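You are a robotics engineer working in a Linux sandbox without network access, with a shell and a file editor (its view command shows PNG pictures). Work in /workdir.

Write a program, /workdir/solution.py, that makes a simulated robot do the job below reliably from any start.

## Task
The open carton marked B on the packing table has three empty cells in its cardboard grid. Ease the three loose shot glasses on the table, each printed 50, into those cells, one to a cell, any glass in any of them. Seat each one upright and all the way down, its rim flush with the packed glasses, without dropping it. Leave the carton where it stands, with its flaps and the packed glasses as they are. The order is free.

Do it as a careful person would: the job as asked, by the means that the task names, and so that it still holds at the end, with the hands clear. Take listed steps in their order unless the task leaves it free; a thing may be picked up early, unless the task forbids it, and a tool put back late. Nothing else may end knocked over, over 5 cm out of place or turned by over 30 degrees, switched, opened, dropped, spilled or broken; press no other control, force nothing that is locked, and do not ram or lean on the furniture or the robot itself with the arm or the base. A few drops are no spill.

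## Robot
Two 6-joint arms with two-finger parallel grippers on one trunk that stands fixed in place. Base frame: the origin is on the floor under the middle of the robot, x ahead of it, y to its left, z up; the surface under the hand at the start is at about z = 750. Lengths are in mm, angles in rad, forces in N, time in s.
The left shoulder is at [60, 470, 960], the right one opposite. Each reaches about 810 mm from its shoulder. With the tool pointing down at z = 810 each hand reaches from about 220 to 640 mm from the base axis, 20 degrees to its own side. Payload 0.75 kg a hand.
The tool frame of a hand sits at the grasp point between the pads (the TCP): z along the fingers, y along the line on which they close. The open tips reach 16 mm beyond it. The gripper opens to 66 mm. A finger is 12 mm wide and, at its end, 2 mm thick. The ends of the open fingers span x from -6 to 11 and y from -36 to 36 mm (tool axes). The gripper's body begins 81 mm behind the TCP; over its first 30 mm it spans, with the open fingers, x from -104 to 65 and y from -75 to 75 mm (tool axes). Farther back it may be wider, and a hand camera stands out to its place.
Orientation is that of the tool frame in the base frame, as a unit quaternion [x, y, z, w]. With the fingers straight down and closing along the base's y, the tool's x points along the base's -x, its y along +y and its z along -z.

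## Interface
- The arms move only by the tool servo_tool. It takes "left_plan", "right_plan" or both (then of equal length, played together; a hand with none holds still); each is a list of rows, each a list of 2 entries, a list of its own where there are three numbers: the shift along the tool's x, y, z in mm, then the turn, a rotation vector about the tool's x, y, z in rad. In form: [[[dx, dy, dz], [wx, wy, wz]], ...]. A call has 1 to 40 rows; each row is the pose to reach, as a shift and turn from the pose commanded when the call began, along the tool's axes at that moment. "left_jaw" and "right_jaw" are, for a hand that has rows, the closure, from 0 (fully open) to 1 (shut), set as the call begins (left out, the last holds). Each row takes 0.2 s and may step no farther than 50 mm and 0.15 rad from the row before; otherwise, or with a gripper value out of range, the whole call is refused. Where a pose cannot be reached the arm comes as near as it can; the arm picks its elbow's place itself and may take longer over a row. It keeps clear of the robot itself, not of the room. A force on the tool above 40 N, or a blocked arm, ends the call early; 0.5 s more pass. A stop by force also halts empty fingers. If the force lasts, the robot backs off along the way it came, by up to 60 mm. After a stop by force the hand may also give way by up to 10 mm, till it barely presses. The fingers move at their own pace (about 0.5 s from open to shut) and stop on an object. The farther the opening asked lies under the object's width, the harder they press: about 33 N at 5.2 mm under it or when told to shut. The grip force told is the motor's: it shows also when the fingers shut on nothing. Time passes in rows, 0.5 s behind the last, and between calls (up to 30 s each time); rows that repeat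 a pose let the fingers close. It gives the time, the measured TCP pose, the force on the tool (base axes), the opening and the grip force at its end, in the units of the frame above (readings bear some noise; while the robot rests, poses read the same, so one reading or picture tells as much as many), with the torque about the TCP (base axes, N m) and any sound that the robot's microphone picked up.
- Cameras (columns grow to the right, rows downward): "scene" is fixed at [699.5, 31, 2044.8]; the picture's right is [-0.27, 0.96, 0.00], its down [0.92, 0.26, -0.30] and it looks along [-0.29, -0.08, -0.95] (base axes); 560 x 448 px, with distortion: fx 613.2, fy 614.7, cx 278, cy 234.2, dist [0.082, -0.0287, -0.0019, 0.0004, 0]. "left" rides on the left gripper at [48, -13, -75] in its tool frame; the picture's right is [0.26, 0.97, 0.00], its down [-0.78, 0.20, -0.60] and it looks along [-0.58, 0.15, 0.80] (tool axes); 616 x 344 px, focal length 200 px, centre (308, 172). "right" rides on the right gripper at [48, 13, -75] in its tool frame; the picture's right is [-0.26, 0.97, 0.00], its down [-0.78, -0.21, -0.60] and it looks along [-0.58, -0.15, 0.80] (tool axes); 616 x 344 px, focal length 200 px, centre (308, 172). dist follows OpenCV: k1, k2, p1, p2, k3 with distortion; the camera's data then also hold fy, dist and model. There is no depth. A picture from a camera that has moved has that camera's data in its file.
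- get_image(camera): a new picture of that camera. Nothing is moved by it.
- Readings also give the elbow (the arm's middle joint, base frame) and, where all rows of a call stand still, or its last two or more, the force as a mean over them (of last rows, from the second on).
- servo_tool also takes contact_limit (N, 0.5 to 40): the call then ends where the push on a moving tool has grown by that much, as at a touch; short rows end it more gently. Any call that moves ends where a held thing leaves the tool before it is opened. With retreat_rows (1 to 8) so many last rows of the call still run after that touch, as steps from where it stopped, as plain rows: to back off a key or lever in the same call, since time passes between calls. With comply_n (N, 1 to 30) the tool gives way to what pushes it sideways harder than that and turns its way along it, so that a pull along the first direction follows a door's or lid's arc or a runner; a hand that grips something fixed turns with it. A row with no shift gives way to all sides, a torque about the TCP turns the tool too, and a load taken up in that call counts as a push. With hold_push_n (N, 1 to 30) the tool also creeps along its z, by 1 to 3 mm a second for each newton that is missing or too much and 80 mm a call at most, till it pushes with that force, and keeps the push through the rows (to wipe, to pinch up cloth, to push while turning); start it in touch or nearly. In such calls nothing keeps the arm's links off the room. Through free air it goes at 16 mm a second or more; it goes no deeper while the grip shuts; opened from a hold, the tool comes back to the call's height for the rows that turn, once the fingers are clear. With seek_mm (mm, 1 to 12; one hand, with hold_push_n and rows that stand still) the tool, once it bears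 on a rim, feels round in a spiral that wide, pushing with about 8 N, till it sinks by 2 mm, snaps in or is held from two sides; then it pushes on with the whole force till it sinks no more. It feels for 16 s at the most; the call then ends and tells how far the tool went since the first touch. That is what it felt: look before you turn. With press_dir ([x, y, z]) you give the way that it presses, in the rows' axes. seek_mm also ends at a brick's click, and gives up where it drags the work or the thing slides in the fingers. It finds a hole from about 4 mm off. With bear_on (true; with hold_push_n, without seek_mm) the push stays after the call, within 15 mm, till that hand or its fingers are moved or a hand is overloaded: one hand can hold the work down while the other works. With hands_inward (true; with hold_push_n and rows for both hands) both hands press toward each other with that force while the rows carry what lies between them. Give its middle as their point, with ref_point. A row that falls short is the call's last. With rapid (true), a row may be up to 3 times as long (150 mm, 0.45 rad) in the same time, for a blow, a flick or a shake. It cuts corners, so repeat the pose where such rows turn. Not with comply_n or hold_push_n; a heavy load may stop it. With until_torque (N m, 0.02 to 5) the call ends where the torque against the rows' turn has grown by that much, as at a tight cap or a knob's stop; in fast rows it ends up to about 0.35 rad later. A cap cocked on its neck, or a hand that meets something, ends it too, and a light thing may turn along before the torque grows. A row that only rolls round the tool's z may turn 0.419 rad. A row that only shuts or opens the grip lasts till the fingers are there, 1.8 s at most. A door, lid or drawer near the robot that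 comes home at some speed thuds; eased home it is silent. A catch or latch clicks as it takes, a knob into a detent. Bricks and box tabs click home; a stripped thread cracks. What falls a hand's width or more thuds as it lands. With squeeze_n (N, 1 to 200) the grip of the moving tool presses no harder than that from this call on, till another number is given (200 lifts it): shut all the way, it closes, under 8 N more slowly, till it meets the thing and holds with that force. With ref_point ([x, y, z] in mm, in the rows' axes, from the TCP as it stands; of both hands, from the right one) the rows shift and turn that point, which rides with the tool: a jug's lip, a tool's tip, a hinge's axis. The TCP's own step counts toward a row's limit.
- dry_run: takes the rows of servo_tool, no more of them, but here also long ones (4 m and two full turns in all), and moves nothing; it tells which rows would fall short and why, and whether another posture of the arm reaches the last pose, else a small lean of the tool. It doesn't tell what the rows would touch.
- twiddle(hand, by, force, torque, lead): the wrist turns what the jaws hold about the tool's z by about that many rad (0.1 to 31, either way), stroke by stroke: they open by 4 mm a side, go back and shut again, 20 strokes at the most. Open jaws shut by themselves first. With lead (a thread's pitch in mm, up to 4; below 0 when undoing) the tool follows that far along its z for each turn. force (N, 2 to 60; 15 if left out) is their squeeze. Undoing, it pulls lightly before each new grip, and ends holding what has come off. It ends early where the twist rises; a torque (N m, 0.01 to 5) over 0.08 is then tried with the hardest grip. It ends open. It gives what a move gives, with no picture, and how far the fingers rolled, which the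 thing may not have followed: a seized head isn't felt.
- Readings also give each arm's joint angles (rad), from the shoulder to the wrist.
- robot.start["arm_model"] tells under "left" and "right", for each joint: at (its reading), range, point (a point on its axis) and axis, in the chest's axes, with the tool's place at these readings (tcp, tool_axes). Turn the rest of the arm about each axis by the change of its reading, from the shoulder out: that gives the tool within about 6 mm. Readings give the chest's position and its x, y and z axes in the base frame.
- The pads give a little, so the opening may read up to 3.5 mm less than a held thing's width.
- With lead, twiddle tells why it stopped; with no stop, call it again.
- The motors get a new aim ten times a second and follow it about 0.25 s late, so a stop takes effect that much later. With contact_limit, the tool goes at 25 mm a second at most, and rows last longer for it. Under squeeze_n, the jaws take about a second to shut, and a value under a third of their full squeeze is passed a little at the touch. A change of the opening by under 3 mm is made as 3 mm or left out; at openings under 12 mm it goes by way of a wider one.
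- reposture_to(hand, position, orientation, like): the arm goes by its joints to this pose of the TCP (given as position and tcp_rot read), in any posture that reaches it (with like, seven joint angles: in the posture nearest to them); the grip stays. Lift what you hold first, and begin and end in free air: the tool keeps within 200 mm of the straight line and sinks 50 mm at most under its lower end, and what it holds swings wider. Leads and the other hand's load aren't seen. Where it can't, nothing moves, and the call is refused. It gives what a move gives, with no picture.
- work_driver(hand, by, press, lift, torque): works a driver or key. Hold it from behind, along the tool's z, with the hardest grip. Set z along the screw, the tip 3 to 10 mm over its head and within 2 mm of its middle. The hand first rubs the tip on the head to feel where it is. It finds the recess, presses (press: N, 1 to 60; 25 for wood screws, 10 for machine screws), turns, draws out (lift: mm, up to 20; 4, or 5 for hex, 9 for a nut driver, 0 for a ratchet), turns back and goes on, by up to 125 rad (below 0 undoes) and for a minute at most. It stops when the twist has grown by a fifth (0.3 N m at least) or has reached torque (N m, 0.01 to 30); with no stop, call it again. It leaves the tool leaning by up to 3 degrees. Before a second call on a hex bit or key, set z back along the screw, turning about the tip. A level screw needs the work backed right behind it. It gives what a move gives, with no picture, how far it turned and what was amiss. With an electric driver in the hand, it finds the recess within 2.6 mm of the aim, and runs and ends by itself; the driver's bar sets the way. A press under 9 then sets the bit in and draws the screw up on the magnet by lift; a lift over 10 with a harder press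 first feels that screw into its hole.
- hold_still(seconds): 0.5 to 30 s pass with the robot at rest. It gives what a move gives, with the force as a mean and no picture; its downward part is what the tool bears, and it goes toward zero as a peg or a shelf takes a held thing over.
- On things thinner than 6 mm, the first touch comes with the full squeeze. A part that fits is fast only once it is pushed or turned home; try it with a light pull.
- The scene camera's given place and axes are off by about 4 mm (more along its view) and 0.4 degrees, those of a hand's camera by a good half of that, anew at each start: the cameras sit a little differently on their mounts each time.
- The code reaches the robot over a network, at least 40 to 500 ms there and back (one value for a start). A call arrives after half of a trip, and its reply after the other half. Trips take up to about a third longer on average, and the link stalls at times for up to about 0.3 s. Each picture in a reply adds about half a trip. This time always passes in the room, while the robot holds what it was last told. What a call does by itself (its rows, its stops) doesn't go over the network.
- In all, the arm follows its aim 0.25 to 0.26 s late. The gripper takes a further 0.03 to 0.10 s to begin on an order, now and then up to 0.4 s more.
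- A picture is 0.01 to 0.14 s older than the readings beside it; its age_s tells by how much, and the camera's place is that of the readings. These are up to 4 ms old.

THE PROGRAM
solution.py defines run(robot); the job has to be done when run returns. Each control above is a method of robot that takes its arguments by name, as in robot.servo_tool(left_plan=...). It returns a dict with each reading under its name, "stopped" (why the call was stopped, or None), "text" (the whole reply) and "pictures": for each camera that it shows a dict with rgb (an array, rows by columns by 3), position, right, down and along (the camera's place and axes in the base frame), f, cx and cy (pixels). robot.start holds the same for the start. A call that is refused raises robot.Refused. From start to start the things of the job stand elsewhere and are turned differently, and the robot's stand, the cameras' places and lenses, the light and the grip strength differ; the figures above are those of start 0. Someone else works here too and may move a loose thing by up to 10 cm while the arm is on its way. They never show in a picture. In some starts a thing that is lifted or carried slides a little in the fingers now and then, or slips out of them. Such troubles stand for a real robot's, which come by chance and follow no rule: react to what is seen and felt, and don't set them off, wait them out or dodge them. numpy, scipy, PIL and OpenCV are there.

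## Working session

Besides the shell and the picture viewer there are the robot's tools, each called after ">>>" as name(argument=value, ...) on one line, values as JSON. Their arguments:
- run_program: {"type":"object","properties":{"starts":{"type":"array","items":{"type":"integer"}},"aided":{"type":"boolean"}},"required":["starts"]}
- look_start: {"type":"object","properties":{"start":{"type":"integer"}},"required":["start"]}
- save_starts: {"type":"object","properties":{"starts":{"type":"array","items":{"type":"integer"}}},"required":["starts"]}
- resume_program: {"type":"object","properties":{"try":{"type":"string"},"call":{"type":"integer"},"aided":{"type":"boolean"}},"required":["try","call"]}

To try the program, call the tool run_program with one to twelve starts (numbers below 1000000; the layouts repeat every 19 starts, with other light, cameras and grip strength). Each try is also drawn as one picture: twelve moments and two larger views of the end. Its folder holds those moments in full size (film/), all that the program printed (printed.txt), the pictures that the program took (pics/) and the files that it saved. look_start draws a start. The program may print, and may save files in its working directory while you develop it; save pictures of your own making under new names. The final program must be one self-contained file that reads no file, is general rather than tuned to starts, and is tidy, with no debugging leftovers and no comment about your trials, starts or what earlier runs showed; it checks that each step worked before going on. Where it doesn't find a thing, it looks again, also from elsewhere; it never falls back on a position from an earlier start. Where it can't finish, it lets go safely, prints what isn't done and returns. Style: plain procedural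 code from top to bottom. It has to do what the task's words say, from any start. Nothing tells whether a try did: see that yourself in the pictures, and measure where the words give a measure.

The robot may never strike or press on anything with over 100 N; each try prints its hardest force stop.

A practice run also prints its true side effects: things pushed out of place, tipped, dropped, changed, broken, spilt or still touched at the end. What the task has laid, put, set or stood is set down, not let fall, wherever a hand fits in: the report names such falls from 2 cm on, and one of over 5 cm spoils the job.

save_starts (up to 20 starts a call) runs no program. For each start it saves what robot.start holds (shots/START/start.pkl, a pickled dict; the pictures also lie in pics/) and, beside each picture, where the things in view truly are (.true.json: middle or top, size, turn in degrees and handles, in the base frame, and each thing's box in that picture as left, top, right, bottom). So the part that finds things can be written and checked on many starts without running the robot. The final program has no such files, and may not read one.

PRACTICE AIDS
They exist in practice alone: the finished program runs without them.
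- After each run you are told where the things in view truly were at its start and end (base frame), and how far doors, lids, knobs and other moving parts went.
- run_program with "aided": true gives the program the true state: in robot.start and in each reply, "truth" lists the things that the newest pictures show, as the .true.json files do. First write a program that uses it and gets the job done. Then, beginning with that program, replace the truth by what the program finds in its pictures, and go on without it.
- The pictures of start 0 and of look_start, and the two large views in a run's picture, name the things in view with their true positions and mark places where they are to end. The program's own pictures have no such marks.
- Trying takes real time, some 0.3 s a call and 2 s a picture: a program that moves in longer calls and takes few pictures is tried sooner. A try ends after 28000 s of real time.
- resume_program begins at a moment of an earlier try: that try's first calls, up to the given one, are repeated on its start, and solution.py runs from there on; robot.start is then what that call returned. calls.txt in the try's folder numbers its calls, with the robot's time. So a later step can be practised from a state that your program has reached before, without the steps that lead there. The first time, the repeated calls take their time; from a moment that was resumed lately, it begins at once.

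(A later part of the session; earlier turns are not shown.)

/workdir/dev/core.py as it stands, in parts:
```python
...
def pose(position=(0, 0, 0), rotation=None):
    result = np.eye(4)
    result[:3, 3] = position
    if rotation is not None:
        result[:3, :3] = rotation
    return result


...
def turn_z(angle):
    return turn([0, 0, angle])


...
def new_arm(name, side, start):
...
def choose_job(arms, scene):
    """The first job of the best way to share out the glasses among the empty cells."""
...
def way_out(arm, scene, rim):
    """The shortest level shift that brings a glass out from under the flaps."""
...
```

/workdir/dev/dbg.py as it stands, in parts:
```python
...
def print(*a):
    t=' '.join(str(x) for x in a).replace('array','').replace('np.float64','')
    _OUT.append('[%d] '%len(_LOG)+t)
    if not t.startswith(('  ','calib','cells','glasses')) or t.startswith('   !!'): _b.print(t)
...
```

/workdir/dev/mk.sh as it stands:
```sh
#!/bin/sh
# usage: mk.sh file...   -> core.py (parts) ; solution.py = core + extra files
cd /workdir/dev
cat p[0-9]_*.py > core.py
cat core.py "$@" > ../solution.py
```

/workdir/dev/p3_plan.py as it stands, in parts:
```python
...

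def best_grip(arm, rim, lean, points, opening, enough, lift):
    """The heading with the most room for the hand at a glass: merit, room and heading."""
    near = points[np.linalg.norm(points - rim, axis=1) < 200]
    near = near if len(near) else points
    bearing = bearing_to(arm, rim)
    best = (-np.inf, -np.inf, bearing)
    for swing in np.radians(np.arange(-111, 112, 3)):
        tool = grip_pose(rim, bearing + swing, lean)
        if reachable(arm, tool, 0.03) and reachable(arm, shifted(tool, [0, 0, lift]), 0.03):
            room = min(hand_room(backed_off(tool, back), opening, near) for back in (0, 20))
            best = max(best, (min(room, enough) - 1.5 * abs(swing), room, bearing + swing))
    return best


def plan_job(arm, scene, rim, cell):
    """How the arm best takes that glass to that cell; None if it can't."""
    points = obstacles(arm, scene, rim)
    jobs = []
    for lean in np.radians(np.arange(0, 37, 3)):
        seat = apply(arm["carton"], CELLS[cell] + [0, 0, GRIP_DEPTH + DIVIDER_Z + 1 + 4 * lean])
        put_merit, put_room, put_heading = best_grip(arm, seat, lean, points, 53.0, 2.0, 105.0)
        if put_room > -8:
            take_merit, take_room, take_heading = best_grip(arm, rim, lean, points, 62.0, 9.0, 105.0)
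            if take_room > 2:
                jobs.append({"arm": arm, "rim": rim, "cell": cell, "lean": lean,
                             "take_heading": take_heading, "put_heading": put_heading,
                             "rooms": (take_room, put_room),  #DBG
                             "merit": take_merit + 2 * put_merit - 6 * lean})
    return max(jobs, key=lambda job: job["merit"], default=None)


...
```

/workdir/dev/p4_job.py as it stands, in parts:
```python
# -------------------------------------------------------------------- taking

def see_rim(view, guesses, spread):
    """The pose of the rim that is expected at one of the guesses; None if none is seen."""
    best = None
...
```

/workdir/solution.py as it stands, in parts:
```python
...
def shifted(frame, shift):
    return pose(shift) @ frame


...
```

>>> run_program(starts=[20011,31337,42424,53535,64646,75757,86868,97979,123456,234567])

```text
start 20011: the program ran to its end; ended at 343 s after 173 calls; force stops 0; side effects: none; picture: runs/015_start20011/film.png
truly, at the start (base frame, mm): glass middle [314.0, 195.0, 781.0], turned -180.0 degrees; carton B top [389.0, -50.0, 753.0], turned -180.0 degrees; glass middle [386.0, -301.0, 781.0], turned 180.0 degrees; glass middle [389.0, 146.0, 781.0], turned 97.0 degrees; carton b narrow flap middle [389.0, 66.0, 826.0], turned to 170.0 degrees (shut 0.0, open 170.0); carton b wide flap middle [389.0, -183.0, 829.0], turned to 170.0 degrees (shut 0.0, open 170.0); carton b near dust flap middle [267.0, -50.0, 834.0], turned to 125.0 degrees (shut 0.0, open 125.0); glass middle [361.0, -105.0, 784.0], turned -173.0 degrees; glass middle [306.0, -105.0, 784.0], turned -18.0 degrees; glass middle [306.0, -50.0, 784.0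], turned -144.0 degrees; divider middle [389.0, -50.0, 781.0], turned 180.0 degrees; carton middle [389.0, -50.0, 784.0], turned -180.0 degrees; glass middle [416.0, -50.0, 784.0], turned -118.0 degrees; glass middle [361.0, 5.0, 784.0], turned 37.0 degrees; carton b far dust flap middle [507.0, -50.0, 836.0], turned to 112.0 degrees (shut 0.0, open 125.0); glass middle [306.0, 5.0, 784.0], turned 120.0 degrees
truly, at the end (base frame, mm): glass middle [413.0, 4.0, 784.0], turned 168.0 degrees; glass middle [414.0, -106.0, 784.0], turned -150.0 degrees; glass middle [360.0, -49.0, 784.0], turned 95.0 degrees; carton b wide flap middle [387.0, -183.0, 829.0], turned to 170.0 degrees (shut 0.0, open 170.0); glass middle [305.0, -105.0, 784.0], turned -18.0 degrees; glass middle [360.0, -105.0, 784.0], turned -173.0 degrees; carton b near dust flap middle [265.0, -51.0, 834.0], turned to 125.0 degrees (shut 0.0, open 125.0); carton b narrow flap middle [387.0, 65.0, 826.0], turned to 170.0 degrees (shut 0.0, open 170.0); parcel scale tare button middle [594.0, 365.0, 769.0], slid to -0.0 (shut 0.0, open 2.0); glass middle [470.0, -106.0, 784.0], turned -33.0 degrees; glass middle [305.0, -50.0, 784.0], turned -144.0 degrees; divider middle [386.0, -51.0, 781.0], turned 180.0 degrees; carton middle [387.0, -51.0, 784.0], turned 180.0 degrees; glass middle [415.0, -51.0, 784.0], turned -118.0 degrees; carton b far dust flap middle [506.0, -51.0, 836.0], turned to 112.0 degrees (shut 0.0, open 125.0)
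truly, parts that move: carton b narrow flap turns from 0 (shut) to 170 (open) degrees: 170 at the start, 170 to 170 on the way, 170 at the end; carton b wide flap turns from 0 (shut) to 170 (open) degrees: 170 at the start, 170 to 170 on the way, 170 at the end; carton b near dust flap turns from 0 (shut) to 125 (open) degrees: 125 at the start, 125 to 125 on the way, 125 at the end; carton b far dust flap turns from 0 (shut) to 125 (open) degrees: 112 at the start, 112 to 112 on the way, 112 at the end; parcel scale tare button slides from 0 (shut) to 2 (open) mm: -0 at the start, -0 to -0 on the way, -0 at the end
All cells hold a glass, flush with the packed ones.

start 31337: the program ran to its end; ended at 331 s after 188 calls; force stops 0; side effects: none; picture: runs/015_start31337/film.png
truly, at the start (base frame, mm): glass middle [237.0, 214.0, 781.0], turned 177.0 degrees; carton B top [320.0, -50.0, 753.0], turned 180.0 degrees; glass middle [264.0, -249.0, 781.0], turned 91.0 degrees; glass middle [332.0, 130.0, 781.0], turned -93.0 degrees; carton b narrow flap middle [320.0, 66.0, 826.0], turned to 170.0 degrees (shut 0.0, open 170.0); carton b wide flap middle [320.0, -183.0, 829.0], turned to 170.0 degrees (shut 0.0, open 170.0); carton b far dust flap middle [438.0, -50.0, 836.0], turned to 112.0 degrees (shut 0.0, open 125.0); carton b near dust flap middle [198.0, -50.0, 834.0], turned to 125.0 degrees (shut 0.0, open 125.0); glass middle [292.0, -105.0, 784.0], turned -173.0 degrees; divider middle [320.0, -50.0, 781.0], turned 180.0 degrees; glass middle [402.0, -105.0, 784.0], turned -33.0 degrees; glass middle [237.0, -105.0, 784.0], turned -18.0 degrees; glass middle [293.0, 5.0, 784.0], turned 37.0 degrees; glass middle [347.0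, -50.0, 784.0], turned -118.0 degrees; glass middle [403.0, 5.0, 784.0], turned 33.0 degrees; carton middle [320.0, -50.0, 784.0], turned 180.0 degrees
truly, at the end (base frame, mm): glass middle [349.0, 4.0, 784.0], turned 173.0 degrees; carton B top [320.0, -50.0, 753.0], turned 180.0 degrees; glass middle [292.0, -50.0, 784.0], turned 49.0 degrees; glass middle [348.0, -104.0, 784.0], turned -79.0 degrees; carton b wide flap middle [320.0, -183.0, 829.0], turned to 170.0 degrees (shut 0.0, open 170.0); carton b narrow flap middle [320.0, 66.0, 826.0], turned to 170.0 degrees (shut 0.0, open 170.0); glass middle [292.0, -105.0, 784.0], turned -173.0 degrees; glass middle [237.0, -105.0, 784.0], turned -18.0 degrees; glass middle [402.0, -105.0, 784.0], turned -33.0 degrees; carton b near dust flap middle [198.0, -50.0, 834.0], turned to 125.0 degrees (shut 0.0, open 125.0); carton b far dust flap middle [438.0, -50.0, 836.0], turned to 112.0 degrees (shut 0.0, open 125.0); divider middle [320.0, -49.0, 781.0], turned 180.0 degrees; glass middle [237.0, -50.0, 784.0], turned -144.0 degrees; glass middle [347.0, -50.0, 784.0], turned -118.0 degrees; carton middle [320.0, -50.0, 784.0], turned 180.0 degrees; glass middle [402.0, -50.0, 784.0], turned 96.0 degrees
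truly, parts that move: carton b narrow flap turns from 0 (shut) to 170 (open) degrees: 170 at the start, 170 to 170 on the way, 170 at the end; carton b wide flap turns from 0 (shut) to 170 (open) degrees: 170 at the start, 170 to 170 on the way, 170 at the end; carton b far dust flap turns from 0 (shut) to 125 (open) degrees: 112 at the start, 112 to 112 on the way, 112 at the end; carton b near dust flap turns from 0 (shut) to 125 (open) degrees: 125 at the start, 125 to 125 on the way, 125 at the end; parcel scale tare button slides from 0 (shut) to 2 (open) mm: -0 at the start, -0 to -0 on the way, -0 at the end; label printer power button slides from 0 (shut) to 2 (open) mm: -0 at the start, -0 to -0 on the way, -0 at the end; label printer print button slides from 0 (shut) to 2 (open) mm: -0 at the start, -0 to -0 on the way, -0 at the end
All cells hold a glass, flush with the packed ones.

start 42424: the program ran to its end; ended at 350 s after 174 calls; force stops 0; side effects: none; picture: runs/015_start42424/film.png
truly, at the start (base frame, mm): glass middle [386.0, 294.0, 781.0], turned 2.0 degrees; carton B top [420.0, 28.0, 753.0], turned 180.0 degrees; glass middle [339.0, -260.0, 781.0], turned -85.0 degrees; glass middle [437.0, 216.0, 781.0], turned -179.0 degrees; carton b wide flap middle [420.0, -105.0, 829.0], turned to 170.0 degrees (shut 0.0, open 170.0); carton b near dust flap middle [298.0, 28.0, 834.0], turned to 125.0 degrees (shut 0.0, open 125.0); glass middle [337.0, -27.0, 784.0], turned -18.0 degrees; glass middle [392.0, -27.0, 784.0], turned -173.0 degrees; glass middle [338.0, 28.0, 784.0], turned -144.0 degrees; divider middle [420.0, 28.0, 781.0], turned 180.0 degrees; carton middle [420.0, 28.0, 784.0], turned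 180.0 degrees; glass middle [448.0, 28.0, 784.0], turned -118.0 degrees; carton b far dust flap middle [538.0, 28.0, 836.0], turned to 112.0 degrees (shut 0.0, open 125.0); glass middle [338.0, 83.0, 784.0], turned 120.0 degrees; glass middle [502.0, -27.0, 784.0], turned -33.0 degrees; carton b narrow flap middle [420.0, 144.0, 826.0], turned to 170.0 degrees (shut 0.0, open 170.0)
truly, at the end (base frame, mm): glass middle [446.0, 84.0, 784.0], turned -27.0 degrees; glass middle [390.0, 26.0, 784.0], turned -72.0 degrees; glass middle [445.0, -26.0, 784.0], turned -174.0 degrees; carton b narrow flap middle [418.0, 144.0, 826.0], turned to 170.0 degrees (shut 0.0, open 170.0); parcel scale tare button middle [544.0, 415.0, 769.0], slid to -0.0 (shut 0.0, open 2.0); carton b wide flap middle [418.0, -105.0, 829.0], turned to 170.0 degrees (shut 0.0, open 170.0); glass middle [336.0, 83.0, 784.0], turned 120.0 degrees; glass middle [391.0, 83.0, 784.0], turned 37.0 degrees; carton b near dust flap middle [296.0, 28.0, 834.0], turned to 125.0 degrees (shut 0.0, open 125.0); glass middle [336.0, 28.0, 784.0], turned -144.0 degrees; glass middle [501.0, 83.0, 784.0], turned 33.0 degrees; parcel scale middle [630.0, 470.0, 759.0], turned -90.0 degrees; divider middle [418.0, 28.0, 781.0], turned -180.0 degrees; glass middle [336.0, -27.0, 784.0], turned -18.0 degrees; carton middle [418.0, 28.0, 784.0], turned 180.0 degrees; glass middle [446.0, 28.0, 784.0], turned -118.0 degrees
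truly, parts that move: carton b wide flap turns from 0 (shut) to 170 (open) degrees: 170 at the start, 170 to 170 on the way, 170 at the end; carton b near dust flap turns from 0 (shut) to 125 (open) degrees: 125 at the start, 125 to 125 on the way, 125 at the end; carton b far dust flap turns from 0 (shut) to 125 (open) degrees: 112 at the start, 112 to 112 on the way, 112 at the end; carton b narrow flap turns from 0 (shut) to 170 (open) degrees: 170 at the start, 170 to 170 on the way, 170 at the end; parcel scale tare button slides from 0 (shut) to 2 (open) mm: -0 at the start, -0 to -0 on the way, -0 at the end
All cells hold a glass, flush with the packed ones.

start 53535: the program ran to its end; ended at 344 s after 175 calls; force stops 0; side effects: none; picture: runs/015_start53535/film.png
truly, at the start (base frame, mm): glass middle [328.0, 83.0, 781.0], turned -92.0 degrees; carton B top [320.0, -128.0, 753.0], turned 180.0 degrees; glass middle [315.0, -413.0, 781.0], turned 180.0 degrees; glass middle [328.0, 257.0, 781.0], turned 175.0 degrees; carton b narrow flap middle [320.0, -12.0, 826.0], turned to 170.0 degrees (shut 0.0, open 170.0); carton b wide flap middle [320.0, -261.0, 829.0], turned to 170.0 degrees (shut 0.0, open 170.0); carton b far dust flap middle [438.0, -128.0, 836.0], turned to 112.0 degrees (shut 0.0, open 125.0); glass middle [292.0, -73.0, 784.0], turned 37.0 degrees; glass middle [402.0, -73.0, 784.0], turned 33.0 degrees; glass middle [402.0, -183.0, 784.0], turned -33.0 degrees; glass middle [237.0, -73.0, 784.0], turned 120.0 degrees; carton b near dust flap middle [198.0, -128.0, 834.0], turned to 125.0 degrees (shut 0.0, open 125.0); divider middle [320.0, -128.0, 781.0], turned 180.0 degrees; glass middle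 [402.0, -128.0, 784.0], turned 96.0 degrees; glass middle [347.0, -128.0, 784.0], turned -118.0 degrees; glass middle [292.0, -183.0, 784.0], turned -173.0 degrees
truly, at the end (base frame, mm): glass middle [292.0, -129.0, 784.0], turned -110.0 degrees; carton B top [320.0, -128.0, 753.0], turned 180.0 degrees; glass middle [349.0, -181.0, 784.0], turned -137.0 degrees; glass middle [347.0, -71.0, 784.0], turned 152.0 degrees; carton b wide flap middle [320.0, -261.0, 829.0], turned to 170.0 degrees (shut 0.0, open 170.0); parcel scale tare button middle [444.0, 315.0, 769.0], slid to -0.0 (shut 0.0, open 2.0); glass middle [293.0, -183.0, 784.0], turned -173.0 degrees; glass middle [238.0, -183.0, 784.0], turned -18.0 degrees; carton b near dust flap middle [198.0, -128.0, 834.0], turned to 125.0 degrees (shut 0.0, open 125.0); glass middle [403.0, -183.0, 784.0], turned -33.0 degrees; carton b far dust flap middle [439.0, -128.0, 836.0], turned to 112.0 degrees (shut 0.0, open 125.0); divider middle [319.0, -128.0, 781.0], turned -180.0 degrees; parcel scale middle [530.0, 370.0, 759.0], turned -90.0 degrees; glass middle [238.0, -128.0, 784.0], turned -144.0 degrees; glass middle [348.0, -128.0, 784.0], turned -118.0 degrees; carton middle [320.0, -128.0, 784.0], turned 180.0 degrees
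truly, parts that move: carton b narrow flap turns from 0 (shut) to 170 (open) degrees: 170 at the start, 170 to 170 on the way, 170 at the end; carton b wide flap turns from 0 (shut) to 170 (open) degrees: 170 at the start, 170 to 170 on the way, 170 at the end; carton b far dust flap turns from 0 (shut) to 125 (open) degrees: 112 at the start, 112 to 112 on the way, 112 at the end; carton b near dust flap turns from 0 (shut) to 125 (open) degrees: 125 at the start, 125 to 125 on the way, 125 at the end; parcel scale tare button slides from 0 (shut) to 2 (open) mm: -0 at the start, -0 to -0 on the way, -0 at the end
All cells hold a glass, flush with the packed ones.

start 64646: the program ran to its end; ended at 314 s after 180 calls; force stops 0; side effects: none; picture: runs/015_start64646/film.png
truly, at the start (base frame, mm): glass middle [358.0, 164.0, 781.0], turned 88.0 degrees; carton B top [355.0, 0.0, 753.0], turned 180.0 degrees; glass middle [304.0, -358.0, 781.0], turned 97.0 degrees; glass middle [390.0, 265.0, 781.0], turned 180.0 degrees; carton b wide flap middle [355.0, -133.0, 829.0], turned to 170.0 degrees (shut 0.0, open 170.0); carton b narrow flap middle [355.0, 116.0, 826.0], turned to 170.0 degrees (shut 0.0, open 170.0); carton b near dust flap middle [233.0, 0.0, 834.0], turned to 125.0 degrees (shut 0.0, open 125.0); glass middle [327.0, -55.0, 784.0], turned -173.0 degrees; glass middle [272.0, -55.0, 784.0], turned -18.0 degrees; glass middle [328.0, 55.0, 784.0], turned 37.0 degrees; carton b far dust flap middle [473.0, 0.0, 836.0], turned to 112.0 degrees (shut 0.0, open 125.0); glass middle [438.0, 55.0, 784.0], turned 33.0 degrees; divider middle [355.0, 0.0, 781.0], turned 180.0 degrees; glass middle [437.0, -55.0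, 784.0], turned -33.0 degrees; glass middle [273.0, 55.0, 784.0], turned 120.0 degrees; glass middle [272.0, 0.0, 784.0], turned -144.0 degrees
truly, at the end (base frame, mm): glass middle [326.0, -1.0, 784.0], turned 130.0 degrees; carton B top [355.0, 0.0, 753.0], turned 180.0 degrees; glass middle [382.0, -55.0, 784.0], turned 131.0 degrees; glass middle [381.0, 54.0, 784.0], turned 154.0 degrees; carton b wide flap middle [355.0, -133.0, 829.0], turned to 170.0 degrees (shut 0.0, open 170.0); carton b narrow flap middle [355.0, 116.0, 826.0], turned to 170.0 degrees (shut 0.0, open 170.0); glass middle [272.0, -55.0, 784.0], turned -18.0 degrees; glass middle [327.0, -55.0, 784.0], turned -173.0 degrees; glass middle [272.0, 55.0, 784.0], turned 120.0 degrees; glass middle [325.0, 55.0, 784.0], turned 36.0 degrees; carton b near dust flap middle [233.0, 0.0, 834.0], turned to 125.0 degrees (shut 0.0, open 125.0); glass middle [437.0, -55.0, 784.0], turned -33.0 degrees; glass middle [437.0, 55.0, 784.0], turned 33.0 degrees
truly, parts that move: carton b wide flap turns from 0 (shut) to 170 (open) degrees: 170 at the start, 170 to 170 on the way, 170 at the end; carton b narrow flap turns from 0 (shut) to 170 (open) degrees: 170 at the start, 170 to 170 on the way, 170 at the end; carton b near dust flap turns from 0 (shut) to 125 (open) degrees: 125 at the start, 125 to 125 on the way, 125 at the end; carton b far dust flap turns from 0 (shut) to 125 (open) degrees: 112 at the start, 112 to 112 on the way, 112 at the end; parcel scale tare button slides from 0 (shut) to 2 (open) mm: -0 at the start, -0 to -0 on the way, -0 at the end
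All cells hold a glass, flush with the packed ones.

start 75757: the program ran to its end; ended at 371 s after 175 calls; force stops 0; side effects: none; picture: runs/015_start75757/film.png
truly, at the start (base frame, mm): glass middle [314.0, 195.0, 781.0], turned 180.0 degrees; carton B top [389.0, -50.0, 753.0], turned 180.0 degrees; glass middle [386.0, -301.0, 781.0], turned 180.0 degrees; glass middle [389.0, 146.0, 781.0], turned 97.0 degrees; carton b narrow flap middle [389.0, 66.0, 826.0], turned to 170.0 degrees (shut 0.0, open 170.0); carton b wide flap middle [389.0, -183.0, 829.0], turned to 170.0 degrees (shut 0.0, open 170.0); carton b near dust flap middle [267.0, -50.0, 834.0], turned to 125.0 degrees (shut 0.0, open 125.0); glass middle [306.0, -105.0, 784.0], turned -18.0 degrees; glass middle [361.0, -105.0, 784.0], turned -173.0 degrees; glass middle [306.0, -50.0, 784.0], turned -144.0 degrees; divider middle [389.0, -50.0, 781.0], turned 180.0 degrees; glass middle [362.0, 5.0, 784.0], turned 37.0 degrees; glass middle [307.0, 5.0, 784.0], turned 120.0 degrees; carton b far dust flap middle [507.0, -50.0, 836.0], turned to 112.0 degrees (shut 0.0, open 125.0); carton middle [389.0, -50.0, 784.0], turned 180.0 degrees; glass middle [416.0, -50.0, 784.0], turned -118.0 degrees
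truly, at the end (base frame, mm): glass middle [415.0, 5.0, 784.0], turned 168.0 degrees; glass middle [417.0, -104.0, 784.0], turned -150.0 degrees; glass middle [362.0, -52.0, 784.0], turned 97.0 degrees; carton b wide flap middle [389.0, -183.0, 829.0], turned to 170.0 degrees (shut 0.0, open 170.0); glass middle [306.0, -105.0, 784.0], turned -18.0 degrees; glass middle [361.0, -105.0, 784.0], turned -173.0 degrees; carton b near dust flap middle [267.0, -50.0, 834.0], turned to 125.0 degrees (shut 0.0, open 125.0); carton b narrow flap middle [389.0, 66.0, 826.0], turned to 170.0 degrees (shut 0.0, open 170.0); glass middle [471.0, -105.0, 784.0], turned -33.0 degrees; glass middle [306.0, -50.0, 784.0], turned -144.0 degrees; divider middle [388.0, -51.0, 781.0], turned -180.0 degrees; carton middle [389.0, -50.0, 784.0], turned 180.0 degrees; glass middle [416.0, -50.0, 784.0], turned -118.0 degrees; carton b far dust flap middle [507.0, -50.0, 836.0], turned to 112.0 degrees (shut 0.0, open 125.0)
truly, parts that move: carton b narrow flap turns from 0 (shut) to 170 (open) degrees: 170 at the start, 170 to 170 on the way, 170 at the end; carton b wide flap turns from 0 (shut) to 170 (open) degrees: 170 at the start, 170 to 170 on the way, 170 at the end; carton b near dust flap turns from 0 (shut) to 125 (open) degrees: 125 at the start, 125 to 125 on the way, 125 at the end; carton b far dust flap turns from 0 (shut) to 125 (open) degrees: 112 at the start, 112 to 112 on the way, 112 at the end; parcel scale tare button slides from 0 (shut) to 2 (open) mm: -0 at the start, -0 to -0 on the way, -0 at the end
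All cells hold a glass, flush with the packed ones.

start 86868: the program ran to its end; ended at 383 s after 184 calls; force stops 0; side effects: none; picture: runs/015_start86868/film.png
truly, at the start (base frame, mm): glass middle [375.0, 83.0, 781.0], turned 93.0 degrees; carton B top [370.0, -69.0, 753.0], turned 180.0 degrees; glass middle [383.0, -296.0, 781.0], turned -90.0 degrees; glass middle [499.0, 237.0, 781.0], turned 87.0 degrees; carton b wide flap middle [370.0, -202.0, 829.0], turned to 170.0 degrees (shut 0.0, open 170.0); carton b far dust flap middle [488.0, -69.0, 836.0], turned to 112.0 degrees (shut 0.0, open 125.0); glass middle [342.0, -124.0, 784.0], turned -173.0 degrees; carton b near dust flap middle [248.0, -69.0, 834.0], turned to 125.0 degrees (shut 0.0, open 125.0); glass middle [452.0, -124.0, 784.0], turned -33.0 degrees; glass middle [287.0, -124.0, 784.0], turned -18.0 degrees; carton b narrow flap middle [370.0, 47.0, 826.0], turned to 170.0 degrees (shut 0.0, open 170.0); divider middle [370.0, -69.0, 781.0], turned 180.0 degrees; glass middle [397.0, -69.0, 784.0], turned -118.0 degrees; carton middle [370.0, -69.0, 784.0], turned 180.0 degrees; glass middle [452.0, -69.0, 784.0], turned 96.0 degrees; glass middle [287.0, -69.0, 784.0], turned -144.0 degrees
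truly, at the end (base frame, mm): glass middle [398.0, -17.0, 784.0], turned 92.0 degrees; carton B top [370.0, -69.0, 753.0], turned 180.0 degrees; glass middle [398.0, -124.0, 784.0], turned -101.0 degrees; glass middle [343.0, -70.0, 784.0], turned 67.0 degrees; carton b wide flap middle [370.0, -202.0, 829.0], turned to 170.0 degrees (shut 0.0, open 170.0); parcel scale tare button middle [494.0, 315.0, 769.0], slid to -0.0 (shut 0.0, open 2.0); glass middle [287.0, -124.0, 784.0], turned -18.0 degrees; glass middle [342.0, -124.0, 784.0], turned -173.0 degrees; carton b near dust flap middle [248.0, -69.0, 834.0], turned to 125.0 degrees (shut 0.0, open 125.0); parcel scale middle [580.0, 370.0, 759.0], turned -90.0 degrees; glass middle [452.0, -124.0, 784.0], turned -33.0 degrees; carton b narrow flap middle [370.0, 47.0, 826.0], turned to 170.0 degrees (shut 0.0, open 170.0); glass middle [287.0, -69.0, 784.0], turned -144.0 degrees; divider middle [369.0, -70.0, 781.0], turned 180.0 degrees; carton middle [370.0, -69.0, 784.0], turned 180.0 degrees; glass middle [397.0, -69.0, 784.0], turned -118.0 degrees
truly, parts that move: carton b wide flap turns from 0 (shut) to 170 (open) degrees: 170 at the start, 170 to 170 on the way, 170 at the end; carton b far dust flap turns from 0 (shut) to 125 (open) degrees: 112 at the start, 112 to 112 on the way, 112 at the end; carton b near dust flap turns from 0 (shut) to 125 (open) degrees: 125 at the start, 125 to 125 on the way, 125 at the end; carton b narrow flap turns from 0 (shut) to 170 (open) degrees: 170 at the start, 170 to 170 on the way, 170 at the end; parcel scale tare button slides from 0 (shut) to 2 (open) mm: -0 at the start, -0 to -0 on the way, -0 at the end; label printer print button slides from 0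 (shut) to 2 (open) mm: -0 at the start, -0 to -0 on the way, -0 at the end
All cells hold a glass, flush with the packed ones.

start 97979: the program ran to its end; ended at 331 s after 177 calls; force stops 0; side effects: none; picture: runs/015_start97979/film.png
truly, at the start (base frame, mm): glass middle [399.0, 191.0, 781.0], turned 177.0 degrees; carton B top [370.0, -15.0, 753.0], turned 180.0 degrees; glass middle [369.0, -288.0, 781.0], turned -90.0 degrees; glass middle [475.0, 161.0, 781.0], turned -94.0 degrees; carton b narrow flap middle [370.0, 101.0, 826.0], turned to 170.0 degrees (shut 0.0, open 170.0); carton b wide flap middle [370.0, -148.0, 829.0], turned to 170.0 degrees (shut 0.0, open 170.0); carton b near dust flap middle [248.0, -15.0, 834.0], turned to 125.0 degrees (shut 0.0, open 125.0); glass middle [343.0, 40.0, 784.0], turned 37.0 degrees; glass middle [288.0, 40.0, 784.0], turned 120.0 degrees; divider middle [370.0, -15.0, 781.0], turned 180.0 degrees; glass middle [342.0, -70.0, 784.0], turned -173.0 degrees; glass middle [287.0, -70.0, 784.0], turned -18.0 degrees; carton b far dust flap middle [488.0, -15.0, 836.0], turned to 112.0 degrees (shut 0.0, open 125.0); glass middle [287.0, -15.0, 784.0], turned -144.0 degrees; glass middle [453.0, 40.0, 784.0], turned 33.0 degrees; glass middle [397.0, -15.0, 784.0], turned -118.0 degrees
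truly, at the end (base frame, mm): glass middle [341.0, -14.0, 784.0], turned 166.0 degrees; carton B top [369.0, -15.0, 753.0], turned 180.0 degrees; glass middle [397.0, -70.0, 784.0], turned -62.0 degrees; glass middle [396.0, 40.0, 784.0], turned -67.0 degrees; carton b wide flap middle [369.0, -148.0, 829.0], turned to 170.0 degrees (shut 0.0, open 170.0); carton b narrow flap middle [370.0, 101.0, 826.0], turned to 170.0 degrees (shut 0.0, open 170.0); glass middle [287.0, -70.0, 784.0], turned -18.0 degrees; glass middle [342.0, -70.0, 784.0], turned -173.0 degrees; carton b near dust flap middle [247.0, -15.0, 834.0], turned to 125.0 degrees (shut 0.0, open 125.0); glass middle [287.0, 40.0, 784.0], turned 120.0 degrees; glass middle [342.0, 40.0, 784.0], turned 37.0 degrees; glass middle [452.0, -70.0, 784.0], turned -33.0 degrees; glass middle [287.0, -15.0, 784.0], turned -144.0 degrees
truly, parts that move: carton b narrow flap turns from 0 (shut) to 170 (open) degrees: 170 at the start, 170 to 170 on the way, 170 at the end; carton b wide flap turns from 0 (shut) to 170 (open) degrees: 170 at the start, 170 to 170 on the way, 170 at the end; carton b near dust flap turns from 0 (shut) to 125 (open) degrees: 125 at the start, 125 to 125 on the way, 125 at the end; carton b far dust flap turns from 0 (shut) to 125 (open) degrees: 112 at the start, 112 to 112 on the way, 112 at the end; parcel scale tare button slides from 0 (shut) to 2 (open) mm: -0 at the start, -0 to -0 on the way, -0 at the end; label printer power button slides from 0 (shut) to 2 (open) mm: -0 at the start, -0 to -0 on the way, -0 at the end; label printer print button slides from 0 (shut) to 2 (open) mm: -0 at the start, -0 to -0 on the way, -0 at the end
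All cells hold a glass, flush with the packed ones.

start 123456: the program ran to its end; ended at 373 s after 190 calls; force stops 0; side effects: none; picture: runs/015_start123456/film.png
truly, at the start (base frame, mm): glass middle [295.0, 231.0, 781.0], turned 180.0 degrees; carton B top [370.0, -14.0, 753.0], turned 180.0 degrees; glass middle [365.0, -299.0, 781.0], turned 180.0 degrees; glass middle [407.0, 150.0, 781.0], turned 8.0 degrees; carton b wide flap middle [370.0, -147.0, 829.0], turned to 170.0 degrees (shut 0.0, open 170.0); carton b near dust flap middle [248.0, -14.0, 834.0], turned to 125.0 degrees (shut 0.0, open 125.0); glass middle [342.0, -69.0, 784.0], turned -173.0 degrees; glass middle [287.0, -69.0, 784.0], turned -18.0 degrees; divider middle [370.0, -14.0, 781.0], turned 180.0 degrees; carton b far dust flap middle [488.0, -14.0, 836.0], turned to 112.0 degrees (shut 0.0, open 125.0); glass middle [287.0, -14.0, 784.0], turned -144.0 degrees; glass middle [397.0, -14.0, 784.0], turned -118.0 degrees; carton middle [370.0, -14.0, 784.0], turned 180.0 degrees; glass middle [452.0, -69.0, 784.0], turned -33.0 degrees; glass middle [452.0, -14.0, 784.0], turned 96.0 degrees; glass middle [343.0, 41.0, 784.0], turned 37.0 degrees
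truly, at the end (base frame, mm): glass middle [399.0, 39.0, 784.0], turned 166.0 degrees; carton B top [370.0, -14.0, 753.0], turned 180.0 degrees; glass middle [397.0, -69.0, 784.0], turned -150.0 degrees; glass middle [342.0, -13.0, 784.0], turned 50.0 degrees; carton b wide flap middle [370.0, -147.0, 829.0], turned to 170.0 degrees (shut 0.0, open 170.0); carton b narrow flap middle [370.0, 102.0, 826.0], turned to 170.0 degrees (shut 0.0, open 170.0); glass middle [287.0, -69.0, 784.0], turned -18.0 degrees; glass middle [342.0, -69.0, 784.0], turned -173.0 degrees; glass middle [287.0, 41.0, 784.0], turned 120.0 degrees; glass middle [342.0, 41.0, 784.0], turned 37.0 degrees; carton b near dust flap middle [248.0, -14.0, 834.0], turned to 125.0 degrees (shut 0.0, open 125.0); glass middle [452.0, -69.0, 784.0], turned -33.0 degrees; glass middle [452.0, 41.0, 784.0], turned 33.0 degrees
truly, parts that move: carton b wide flap turns from 0 (shut) to 170 (open) degrees: 170 at the start, 170 to 170 on the way, 170 at the end; carton b near dust flap turns from 0 (shut) to 125 (open) degrees: 125 at the start, 125 to 125 on the way, 125 at the end; carton b far dust flap turns from 0 (shut) to 125 (open) degrees: 112 at the start, 112 to 112 on the way, 112 at the end; carton b narrow flap turns from 0 (shut) to 170 (open) degrees: 170 at the start, 170 to 170 on the way, 170 at the end; parcel scale tare button slides from 0 (shut) to 2 (open) mm: -0 at the start, -0 to -0 on the way, -0 at the end; label printer power button slides from 0 (shut) to 2 (open) mm: -0 at the start, -0 to -0 on the way, -0 at the end; label printer print button slides from 0 (shut) to 2 (open) mm: -0 at the start, -0 to -0 on the way, -0 at the end
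All cells hold a glass, flush with the packed ones.

start 234567: the program ran to its end; ended at 297 s after 168 calls; force stops 0; side effects: none; picture: runs/015_start234567/film.png
truly, at the start (base frame, mm): glass middle [328.0, 83.0, 781.0], turned -92.0 degrees; carton B top [320.0, -128.0, 753.0], turned 180.0 degrees; glass middle [315.0, -413.0, 781.0], turned 180.0 degrees; glass middle [328.0, 257.0, 781.0], turned 175.0 degrees; carton b narrow flap middle [320.0, -12.0, 826.0], turned to 170.0 degrees (shut 0.0, open 170.0); glass middle [292.0, -73.0, 784.0], turned 37.0 degrees; glass middle [402.0, -73.0, 784.0], turned 33.0 degrees; carton b far dust flap middle [438.0, -128.0, 836.0], turned to 112.0 degrees (shut 0.0, open 125.0); carton b wide flap middle [320.0, -261.0, 829.0], turned to 170.0 degrees (shut 0.0, open 170.0); glass middle [237.0, -73.0, 784.0], turned 120.0 degrees; divider middle [320.0, -128.0, 781.0], turned 180.0 degrees; glass middle [347.0, -128.0, 784.0], turned -118.0 degrees; glass middle [402.0, -128.0, 784.0], turned 96.0 degrees; carton middle [320.0, -128.0, 784.0], turned 180.0 degrees; carton b near dust flap middle [198.0, -128.0, 834.0], turned to 125.0 degrees (shut 0.0, open 125.0); glass middle [237.0, -128.0, 784.0], turned -144.0 degrees
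truly, at the end (base frame, mm): glass middle [292.0, -128.0, 784.0], turned -111.0 degrees; carton B top [320.0, -128.0, 753.0], turned 180.0 degrees; glass middle [349.0, -182.0, 784.0], turned -136.0 degrees; glass middle [347.0, -73.0, 784.0], turned 152.0 degrees; carton b wide flap middle [320.0, -261.0, 829.0], turned to 170.0 degrees (shut 0.0, open 170.0); glass middle [292.0, -183.0, 784.0], turned -173.0 degrees; glass middle [237.0, -183.0, 784.0], turned -18.0 degrees; carton b near dust flap middle [198.0, -128.0, 834.0], turned to 125.0 degrees (shut 0.0, open 125.0); glass middle [402.0, -183.0, 784.0], turned -33.0 degrees; carton b far dust flap middle [438.0, -128.0, 836.0], turned to 112.0 degrees (shut 0.0, open 125.0); divider middle [320.0, -128.0, 781.0], turned 180.0 degrees; glass middle [237.0, -128.0, 784.0], turned -144.0 degrees; glass middle [347.0, -128.0, 784.0], turned -118.0 degrees; carton middle [320.0, -128.0, 784.0], turned 180.0 degrees; glass middle [402.0, -128.0, 784.0], turned 96.0 degrees; glass middle [292.0, -73.0, 784.0], turned 37.0 degrees
truly, parts that move: carton b narrow flap turns from 0 (shut) to 170 (open) degrees: 170 at the start, 170 to 170 on the way, 170 at the end; carton b far dust flap turns from 0 (shut) to 125 (open) degrees: 112 at the start, 112 to 112 on the way, 112 at the end; carton b wide flap turns from 0 (shut) to 170 (open) degrees: 170 at the start, 170 to 170 on the way, 170 at the end; carton b near dust flap turns from 0 (shut) to 125 (open) degrees: 125 at the start, 125 to 125 on the way, 125 at the end; parcel scale tare button slides from 0 (shut) to 2 (open) mm: -0 at the start, -0 to -0 on the way, -0 at the end
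All cells hold a glass, flush with the packed ones.
```

```bash
cd /workdir; cat > dev/an11.py <<'E'
import glob,re,sys,numpy as np
for r in sorted(glob.glob('/workdir/runs/%s*_start*'%sys.argv[1])):
    t=open(r+'/out.txt').read(); s=r.split('start')[1]
    parts=t.split('option')[1:]
    o=[]
    for p in parts:
        d=[float(x) for x in re.findall(r'depth ([-\d.]+)',p)]
        rel=re.findall(r'release at \[ ?([-\d.]+)',p); se=re.findall(r'seated \[(.*)\]',p)
        c=[int(x) for x in se[0].split(',')] if se else [0,1]
        o.append('d%s r%s s%d/%d'%('-'.join('%.0f'%x for x in d),rel[0] if rel else '?',c[0],max(c)))
    flags=re.findall(r'RETRY|REGRIP|SET DOWN|FAILED|unseen|!!',t)
    print(s,int(s)%19,' | '.join(o),flags or '')
E
python3 dev/an11.py 015
```

```text
123456 13 d6-7-7-7 r1.3 s44/44 | d9-9-10-10-10-10 r5.8 s53/53 | d8-8-8-8 r4.5 s57/57 ['RETRY']
20011 4 d7-7-7-7 r1.5 s56/56 | d8-8-8-7 r2.9 s56/56 | d7-7-7-7 r4.4 s55/55 
234567 12 d7-7-7-7 r1.8 s42/42 | d5-6-6-5 r2. s61/61 | d8-8-8-7 r6. s62/62 
31337 6 d7-7-7-7 r2.7 s65/65 | d7-7-7-7 r3.4 s55/55 | d8-9-8-8 r5.9 s65/65 
42424 16 d8-8-8-9 r5. s44/44 | d8-7-7-8 r2.2 s55/55 | d10-8-9-9 r6.1 s45/45 
53535 12 d7-8-8-8 r2.9 s45/45 | d5-6-6-6 r1.8 s64/64 | d7-7-7-7 r3.7 s56/56 
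64646 8 d6-7-7-7 r0.3 s45/45 | d8-8-8-9 r3.3 s40/40 | d5-5-5-5 r1. s46/46 
75757 4 d7-8-8-8 r3.2 s49/49 | d6-6-6-6 r0.7 s67/67 | d8-8-8-8 r3.8 s67/67 
86868 0 d7-7-7-7 r5.5 s65/65 | d8-7-8-8 r3.6 s43/43 | d7-7-6-6 r7. s59/59 
97979 15 d8-8-8-8 r1.6 s55/55 | d6-6-7-7 r1.7 s48/48 | d8-8-8-8 r3.7 s52/52 
```

```bash
cd /workdir; awk '/option/{n++} n==2' runs/015_start123456/out.txt | sed 's/  */ /g' | cut -c1-100 | head -48; cd dev; cat > an12.py <<'E'
import glob,sys,numpy as np,util
for r in sorted(glob.glob('/workdir/runs/%s*_start*'%sys.argv[1])):
    L=util.log(r.split('/')[-1]); M=[d for t,d in L if t=='move']
    f=[np.linalg.norm(d['force']) for d in M]; i=int(np.argmax(f))
    print(r.split('start')[1],'maxF %.0f'%f[i],M[i]['stack'][:3],end='; ')
E
python3 an12.py 015
```

```text
[82] option left [295. 236. 812.] 8 [ 3. -45. -57.] [39.9 1.2]
[84] over [294.88 236.35 812.04] sees [([295.57, 234.89, 812.08])]
[86] see (72, (1.0))
[86] rim [-0.35 -0.09 -0.36]
[91] see (70, (0.97))
[91] rim [ 0.02 -0.02 -0.07]
[94] see (52, (0.98))
[94] held [2.06 0.01 7.08] depth 9.0 axis [ 0.4 -0.02] 48.2
[96] see (52, (0.98))
[96] held [ 2.14 -0.07 6.95] depth 9.1 axis [ 0.66 -0.21] 48.2
[99] low 90.0 [ 0.92 -1.96 2.8 ]
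[100] see (52, (0.98))
[100] held [2.45 0.01 6.09] depth 9.9 axis [ 0.83 -0.93] 48.2
[100] carton (286, (0.62), ([ 0.31, -0.6 , -0.18]), ([ 0.44, -0.03]))
[101] low 80.0 [ 0.65 1.28 -4.55]
[102] low 68.4 [-0.3 1.72 -2.39]
[103] low 65.6 [-0.29 -0.32 -1.63]
[104] low 56.9 [ 0.36 -0.78 5.56]
[105] low 55.5 [ 0.9 -0.52 5.62]
[106] see (46, (0.87))
[106] held [ 2.42 -0.06 6.25] depth 9.8 axis [-0.23 0.49] 48.2
[106] RETRY ENTRY False 60.439333222855225 1.1510933845087132
[107] creep [-1.09 1.65 2.73]
[108] creep [-0.55 1.54 4.33]
[109] creep [ 0.07 1.04 15.4 ]
[110] creep [ 1.13 -0.07 24.57]
[111] low 90.0 [ 0.56 -1.29 2.34]
[112] see (50, (0.94))
[112] held [2.33 0.02 6.36] depth 9.7 axis [-0.37 0.64] 48.2
[112] carton (279, (0.6), ([-0.12, 0.13, -0.01]), ([ 0.48, -0.06]))
[113] low 80.0 [ 1.58 -2.16 7.82]
[114] low 80.8 [ 0.52 -0.19 -1.45]
[115] low 72.4 [ 0.12 -0.01 0.92]
[116] low 66.3 [-0.25 0.28 -0.6 ]
[117] low 58.7 [ 0.66 -0.75 1.29]
[118] low 53.0 [ 0.45 -0.14 -0.39]
[119] low 45.6 [-0.7 1.13 -2.56]
[120] see (51, (0.96))
[120] held [ 2.33 -0.11 6.4 ] depth 9.6 axis [ 0.36 -0.24] 48.2
[121] low 34.0 [-0.14 0.01 2.63]
[122] low 21.0 [ 0.81 -0.62 0.22]
[123] low 13.0 [-0.21 0.97 -0.17]
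[124] low 9.0 [-1.07 2. -2.11]
[125] low 6.0 [ 0.45 -0.95 -0.24]
[125] release at [5.8 0.9] for 6.0
[126] opened 52.2 0.0
[127] creep [-0.71 0.68 0.42]
[128] creep [-1.14 1.55 0.93]
123456 maxF 26 ['follow', 'move', 'tour']; 20011 maxF 28 ['follow', 'move', 'carry']; 234567 maxF 28 ['follow', 'nudge', 'creep']; 31337 maxF 29 ['set_opening', 'seat_glass', 'pack_glass']; 42424 maxF 28 ['follow', 'move', 'carry']; 53535 maxF 28 ['follow', 'move', 'carry']; 64646 maxF 28 ['follow', 'move', 'tour']; 75757 maxF 28 ['follow', 'move', 'carry']; 86868 maxF 27 ['follow', 'move', 'carry']; 97979 maxF 27 ['follow', 'move', 'carry']; 
```

```bash
cd /workdir; cat > dev/lay.py <<'E'
import json,glob,numpy as np
def layout(s):
    T={}
    for f in glob.glob(f'/workdir/shots/{s}/pics/*.true.json'):
        for t in json.load(open(f))['things']:
            T[(t['name'],tuple(t.get('centre',t.get('top'))))]=t
    T=list(T.values())
    G=[t['centre'][:2] for t in T if t['name']=='glass' and t['centre'][2]<783]
    C=[t for t in T if t['name']=='carton B'][0]
    return np.array(C['top'][:2]),C['yaw'],np.array(sorted(G,key=lambda g:g[1]))
if __name__=='__main__':
    for s in range(19):
        C,y,G=layout(s)
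        print(s,C.astype(int),abs(y),G.astype(int).tolist(),'rel y',(G-C)[:,1].astype(int))
E
python3 dev/lay.py
```

```text
0 [370 -69] 180.0 [[383, -296], [375, 83], [499, 237]] rel y [-227  152  306]
1 [370 -84] 180.0 [[255, -390], [295, 161], [447, 167]] rel y [-306  245  251]
2 [370  17] 180.0 [[349, -283], [433, 199], [302, 346]] rel y [-300  182  329]
3 [ 353 -100] 180.0 [[425, -333], [266, 168], [370, 249]] rel y [-233  268  349]
4 [389 -50] 180.0 [[386, -301], [389, 146], [314, 195]] rel y [-251  196  245]
5 [370 -50] 180.0 [[343, -386], [431, 124], [334, 261]] rel y [-336  174  311]
6 [320 -50] 180.0 [[264, -249], [332, 130], [237, 214]] rel y [-199  180  264]
7 [380   0] 180.0 [[359, -335], [351, 208], [463, 264]] rel y [-335  208  264]
8 [355   0] 180.0 [[304, -358], [358, 164], [390, 265]] rel y [-358  164  265]
9 [361 -50] 180.0 [[303, -263], [465, 225], [311, 337]] rel y [-213  275  387]
10 [ 354 -100] 180.0 [[486, -362], [282, 186], [432, 261]] rel y [-262  286  361]
11 [370 -15] 180.0 [[466, -266], [327, 282], [469, 284]] rel y [-251  297  299]
12 [ 320 -128] 180.0 [[315, -413], [328, 83], [328, 257]] rel y [-285  211  385]
13 [370 -14] 180.0 [[365, -299], [407, 150], [295, 231]] rel y [-285  164  245]
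14 [367   0] 180.0 [[397, -322], [485, 174], [363, 188]] rel y [-322  174  188]
15 [370 -15] 180.0 [[369, -288], [475, 161], [399, 191]] rel y [-273  176  206]
16 [420  28] 180.0 [[339, -260], [437, 216], [386, 294]] rel y [-288  188  266]
17 [420 -32] 180.0 [[387, -393], [478, 206], [305, 248]] rel y [-361  238  280]
18 [358   0] 180.0 [[484, -294], [299, 167], [393, 265]] rel y [-294  167  265]
```

```bash
cd /workdir/dev; cat > mc.py <<'E'
import sys,pickle,numpy as np,core
from core import *
from multiprocessing import Pool
core.print=lambda *a:None
start=pickle.load(open('/workdir/shots/0/start.pkl','rb'))
def one(seed):
    g=np.random.default_rng(seed)
    C=np.array([g.uniform(310,430),g.uniform(-135,40),815.])
    while True:
        G=[np.array([g.uniform(240,500),g.uniform(-420,-240),812.])]+[np.array([g.uniform(230,510),g.uniform(75,350),812.]) for _ in range(2)]
        if G[0][1]-C[1]<-180 and min(G[1][1],G[2][1])-C[1]>142 and np.linalg.norm(G[1]-G[2])>72: break
    arms=[new_arm('right',-1,start),new_arm('left',1,start)]
    yaw=np.radians(g.uniform(-4,4))
    for a in arms: a['carton']=pose(C,turn_z(yaw)); a['offsets']=g.normal(0,1,6)*[0,.004,.004,.04,.04,.04]
    sc={'empty':[4,6,8],'filled':[k for k in range(12) if k not in (4,6,8)],'glasses':G}
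    out=[]
    while sc['empty']:
        j=choose_job(arms,sc)
        if j is None: break
        sh=way_out(j['arm'],sc,j['rim'])
        out.append((j['arm']['name'][0],j['cell'],round(np.degrees(j['lean'])),*np.round(j['rooms'],1).tolist(),round(np.linalg.norm(sh))))
        sc['empty'].remove(j['cell']); sc['filled'].append(j['cell']); sc['glasses']=[r for r in sc['glasses'] if r is not j['rim']]
    return seed,C[:2].round(),[(r-C)[:2].round().tolist() for r in sc['glasses']],out
if __name__=='__main__':
    with Pool(2) as p: R=p.map(one,range(int(sys.argv[1])))
    pickle.dump(R,open('mc.pkl','wb'))
    bad=[r for r in R if len(r[3])<3]; print(len(bad),'unplanned of',len(R))
    for r in bad[:12]: print(r)
    tight=[r for r in R if len(r[3])==3 and min(j[4] for j in r[3])<-2]; print(len(tight),'tight')
    for r in tight[:12]: print(r[0],r[1],[j for j in r[3] if j[4]<-2])
E
time OMP_NUM_THREADS=1 python3 mc.py 120
```

```text
Still running in the background as job /tmp/bash_jobs.1000/2ada2f841972 (pid 3846).
```

```bash
J=/tmp/bash_jobs.1000/2ada2f841972; ls $J; cat $J/rc 2>/dev/null; cat $J/stdout $J/stderr | cut -c1-220; ps aux | grep mc.py | head -4 | cut -c1-120
```

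```text
pid
rc
stderr
stdout
waiter
0
5 unplanned of 120
(70, array([356.,  -8.]), [[1.0, 147.0]], [('l', 4, 3, 68.1, 2.7, 0), ('r', 6, 0, 59.1, 1.4, 0)])
(88, array([335., -12.]), [[66.0, 145.0]], [('r', 4, 0, 93.6, 2.7, 0), ('l', 8, 0, 55.2, 1.5, 0)])
(94, array([339.,   3.]), [[-17.0, 144.0]], [('l', 4, 0, 65.0, 1.9, 0), ('r', 6, 0, 143.4, 1.6, 0)])
(107, array([388., -51.]), [[-20.0, 147.0]], [('r', 6, 0, 9.5, 1.4, 0), ('l', 4, 18, 124.2, 3.1, 0)])
(116, array([331.,  18.]), [[31.0, 144.0]], [('r', 4, 3, 37.7, 2.6, 0), ('l', 8, 0, 65.0, 1.5, 0)])
6 tight
46 [ 419. -121.] [('l', 8, 33, 30.1, -2.2, 0), ('l', 4, 36, 176.3, -3.4, 0)]
56 [ 397. -132.] [('l', 4, 36, 40.6, -3.2, 0)]
72 [ 411. -134.] [('l', 8, 36, 14.9, -2.3, 0)]
79 [ 420. -122.] [('l', 8, 33, 99.5, -2.5, 0)]
80 [ 398. -132.] [('l', 4, 36, 185.9, -3.2, 0)]
106 [ 428. -128.] [('l', 8, 36, 48.5, -2.3, 0)]

real	9m54.450s
user	19m22.080s
sys	0m0.322s
agent     3878  0.0  0.0   4320  2696 ?        S    13:14   0:00 grep mc.py
```

```bash
cd /workdir/dev; cat > final.sh <<'E'
#!/bin/sh
cd /workdir/dev
./mk.sh
python3 - <<'P'
import re,ast
s=''.join(l for l in open('core.py') if not l.rstrip().endswith('#DBG'))
s=re.sub(r'\n{4,}','\n\n\n',s).rstrip('\n')+'\n'
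open('../solution.py','w').write(s)
t=ast.parse(s)
loads=[n.id for n in ast.walk(t) if isinstance(n,ast.Name) and isinstance(n.ctx,ast.Load)]
top=[n.name for n in t.body if isinstance(n,ast.FunctionDef)]+[x.id for n in t.body if isinstance(n,ast.Assign) for g in n.targets for x in ast.walk(g) if isinstance(x,ast.Name)]
print('unused top:',[n for n in top if n not in loads])
for f in t.body:
    if isinstance(f,ast.FunctionDef):
        L={n.id for n in ast.walk(f) if isinstance(n,ast.Name) and isinstance(n.ctx,ast.Load)}
        S={n.id for n in ast.walk(f) if isinstance(n,ast.Name) and isinstance(n.ctx,ast.Store)}|{a.arg for a in f.args.args}
        if S-L-{'_'}: print(f.name,S-L-{'_'})
print('lines',s.count('\n'),'long',[(i+1,len(l)) for i,l in enumerate(s.split('\n')) if len(l)>100])
L=s.split('\n')
print('spacing',[i+1 for i,l in enumerate(L) if (l.startswith('# ---') and (L[i-1] or L[i-2])) or (l.startswith('def ') and L[i-1])])
P
grep -n "print(\|open(\|DBG\|pickle" ../solution.py
E
chmod +x final.sh; cp ../solution.py ../sol_v2_debug.py; ./final.sh
```

```text
unused top: ['run']
lines 1199 long [(833, 101)]
spacing []
1194:                print("All cells hold a glass, flush with the packed ones.")
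1197:        print(f"Not done: {len(scene['empty'])} of the cells show no glass seated flush.")
1199:        print("Not done: the carton's cells could not be made out.")
```

```bash
cd /workdir/dev; python3 - <<'E'
s=open('p3_plan.py').read()
s=s.replace("take_merit, take_room, take_heading = best_grip(arm, rim, lean, points, 62.0, 9.0, 105.0)","take_merit, take_room, take_heading = best_grip(arm, rim, lean, points, 62.0, 9.0)")
s=s.replace("best_grip(arm, seat, lean, points, 53.0, 2.0, 105.0)","best_grip(arm, seat, lean, points, 53.0, 2.0)")
s=s.replace("def best_grip(arm, rim, lean, points, opening, enough, lift):","def best_grip(arm, rim, lean, points, opening, enough):")
s=s.replace("shifted(tool, [0, 0, lift])","shifted(tool, [0, 0, 105])")
open('p3_plan.py','w').write(s)
s=open('p4_job.py').read()
s=s.replace("# -------------------------------------------------------------------- taking\n",'''# -------------------------------------------------------------------- taking
# A job names an arm, a glass (by its rim), a cell and the tool's lean and
# headings; once the glass is gripped, also its pose in the tool's frame (held).
''')
open('p4_job.py','w').write(s)
E
./final.sh; sed -n 1,8p ../solution.py
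```

```text
unused top: ['run']
lines 1201 long []
spacing []
1196:                print("All cells hold a glass, flush with the packed ones.")
1199:        print(f"Not done: {len(scene['empty'])} of the cells show no glass seated flush.")
1201:        print("Not done: the carton's cells could not be made out.")
"""Ease three loose shot glasses into the empty cells of carton B.

The hand cameras do all the measuring.  The carton's grid calibrates each arm,
a glass is taken by its rim with the tool leaning as far as the reach needs,
and it is lowered in small, checked steps with the fingers in the cell's corners.
Lengths are in mm and angles in rad; a pose is a 4 x 4 matrix.
"""
import cv2
```

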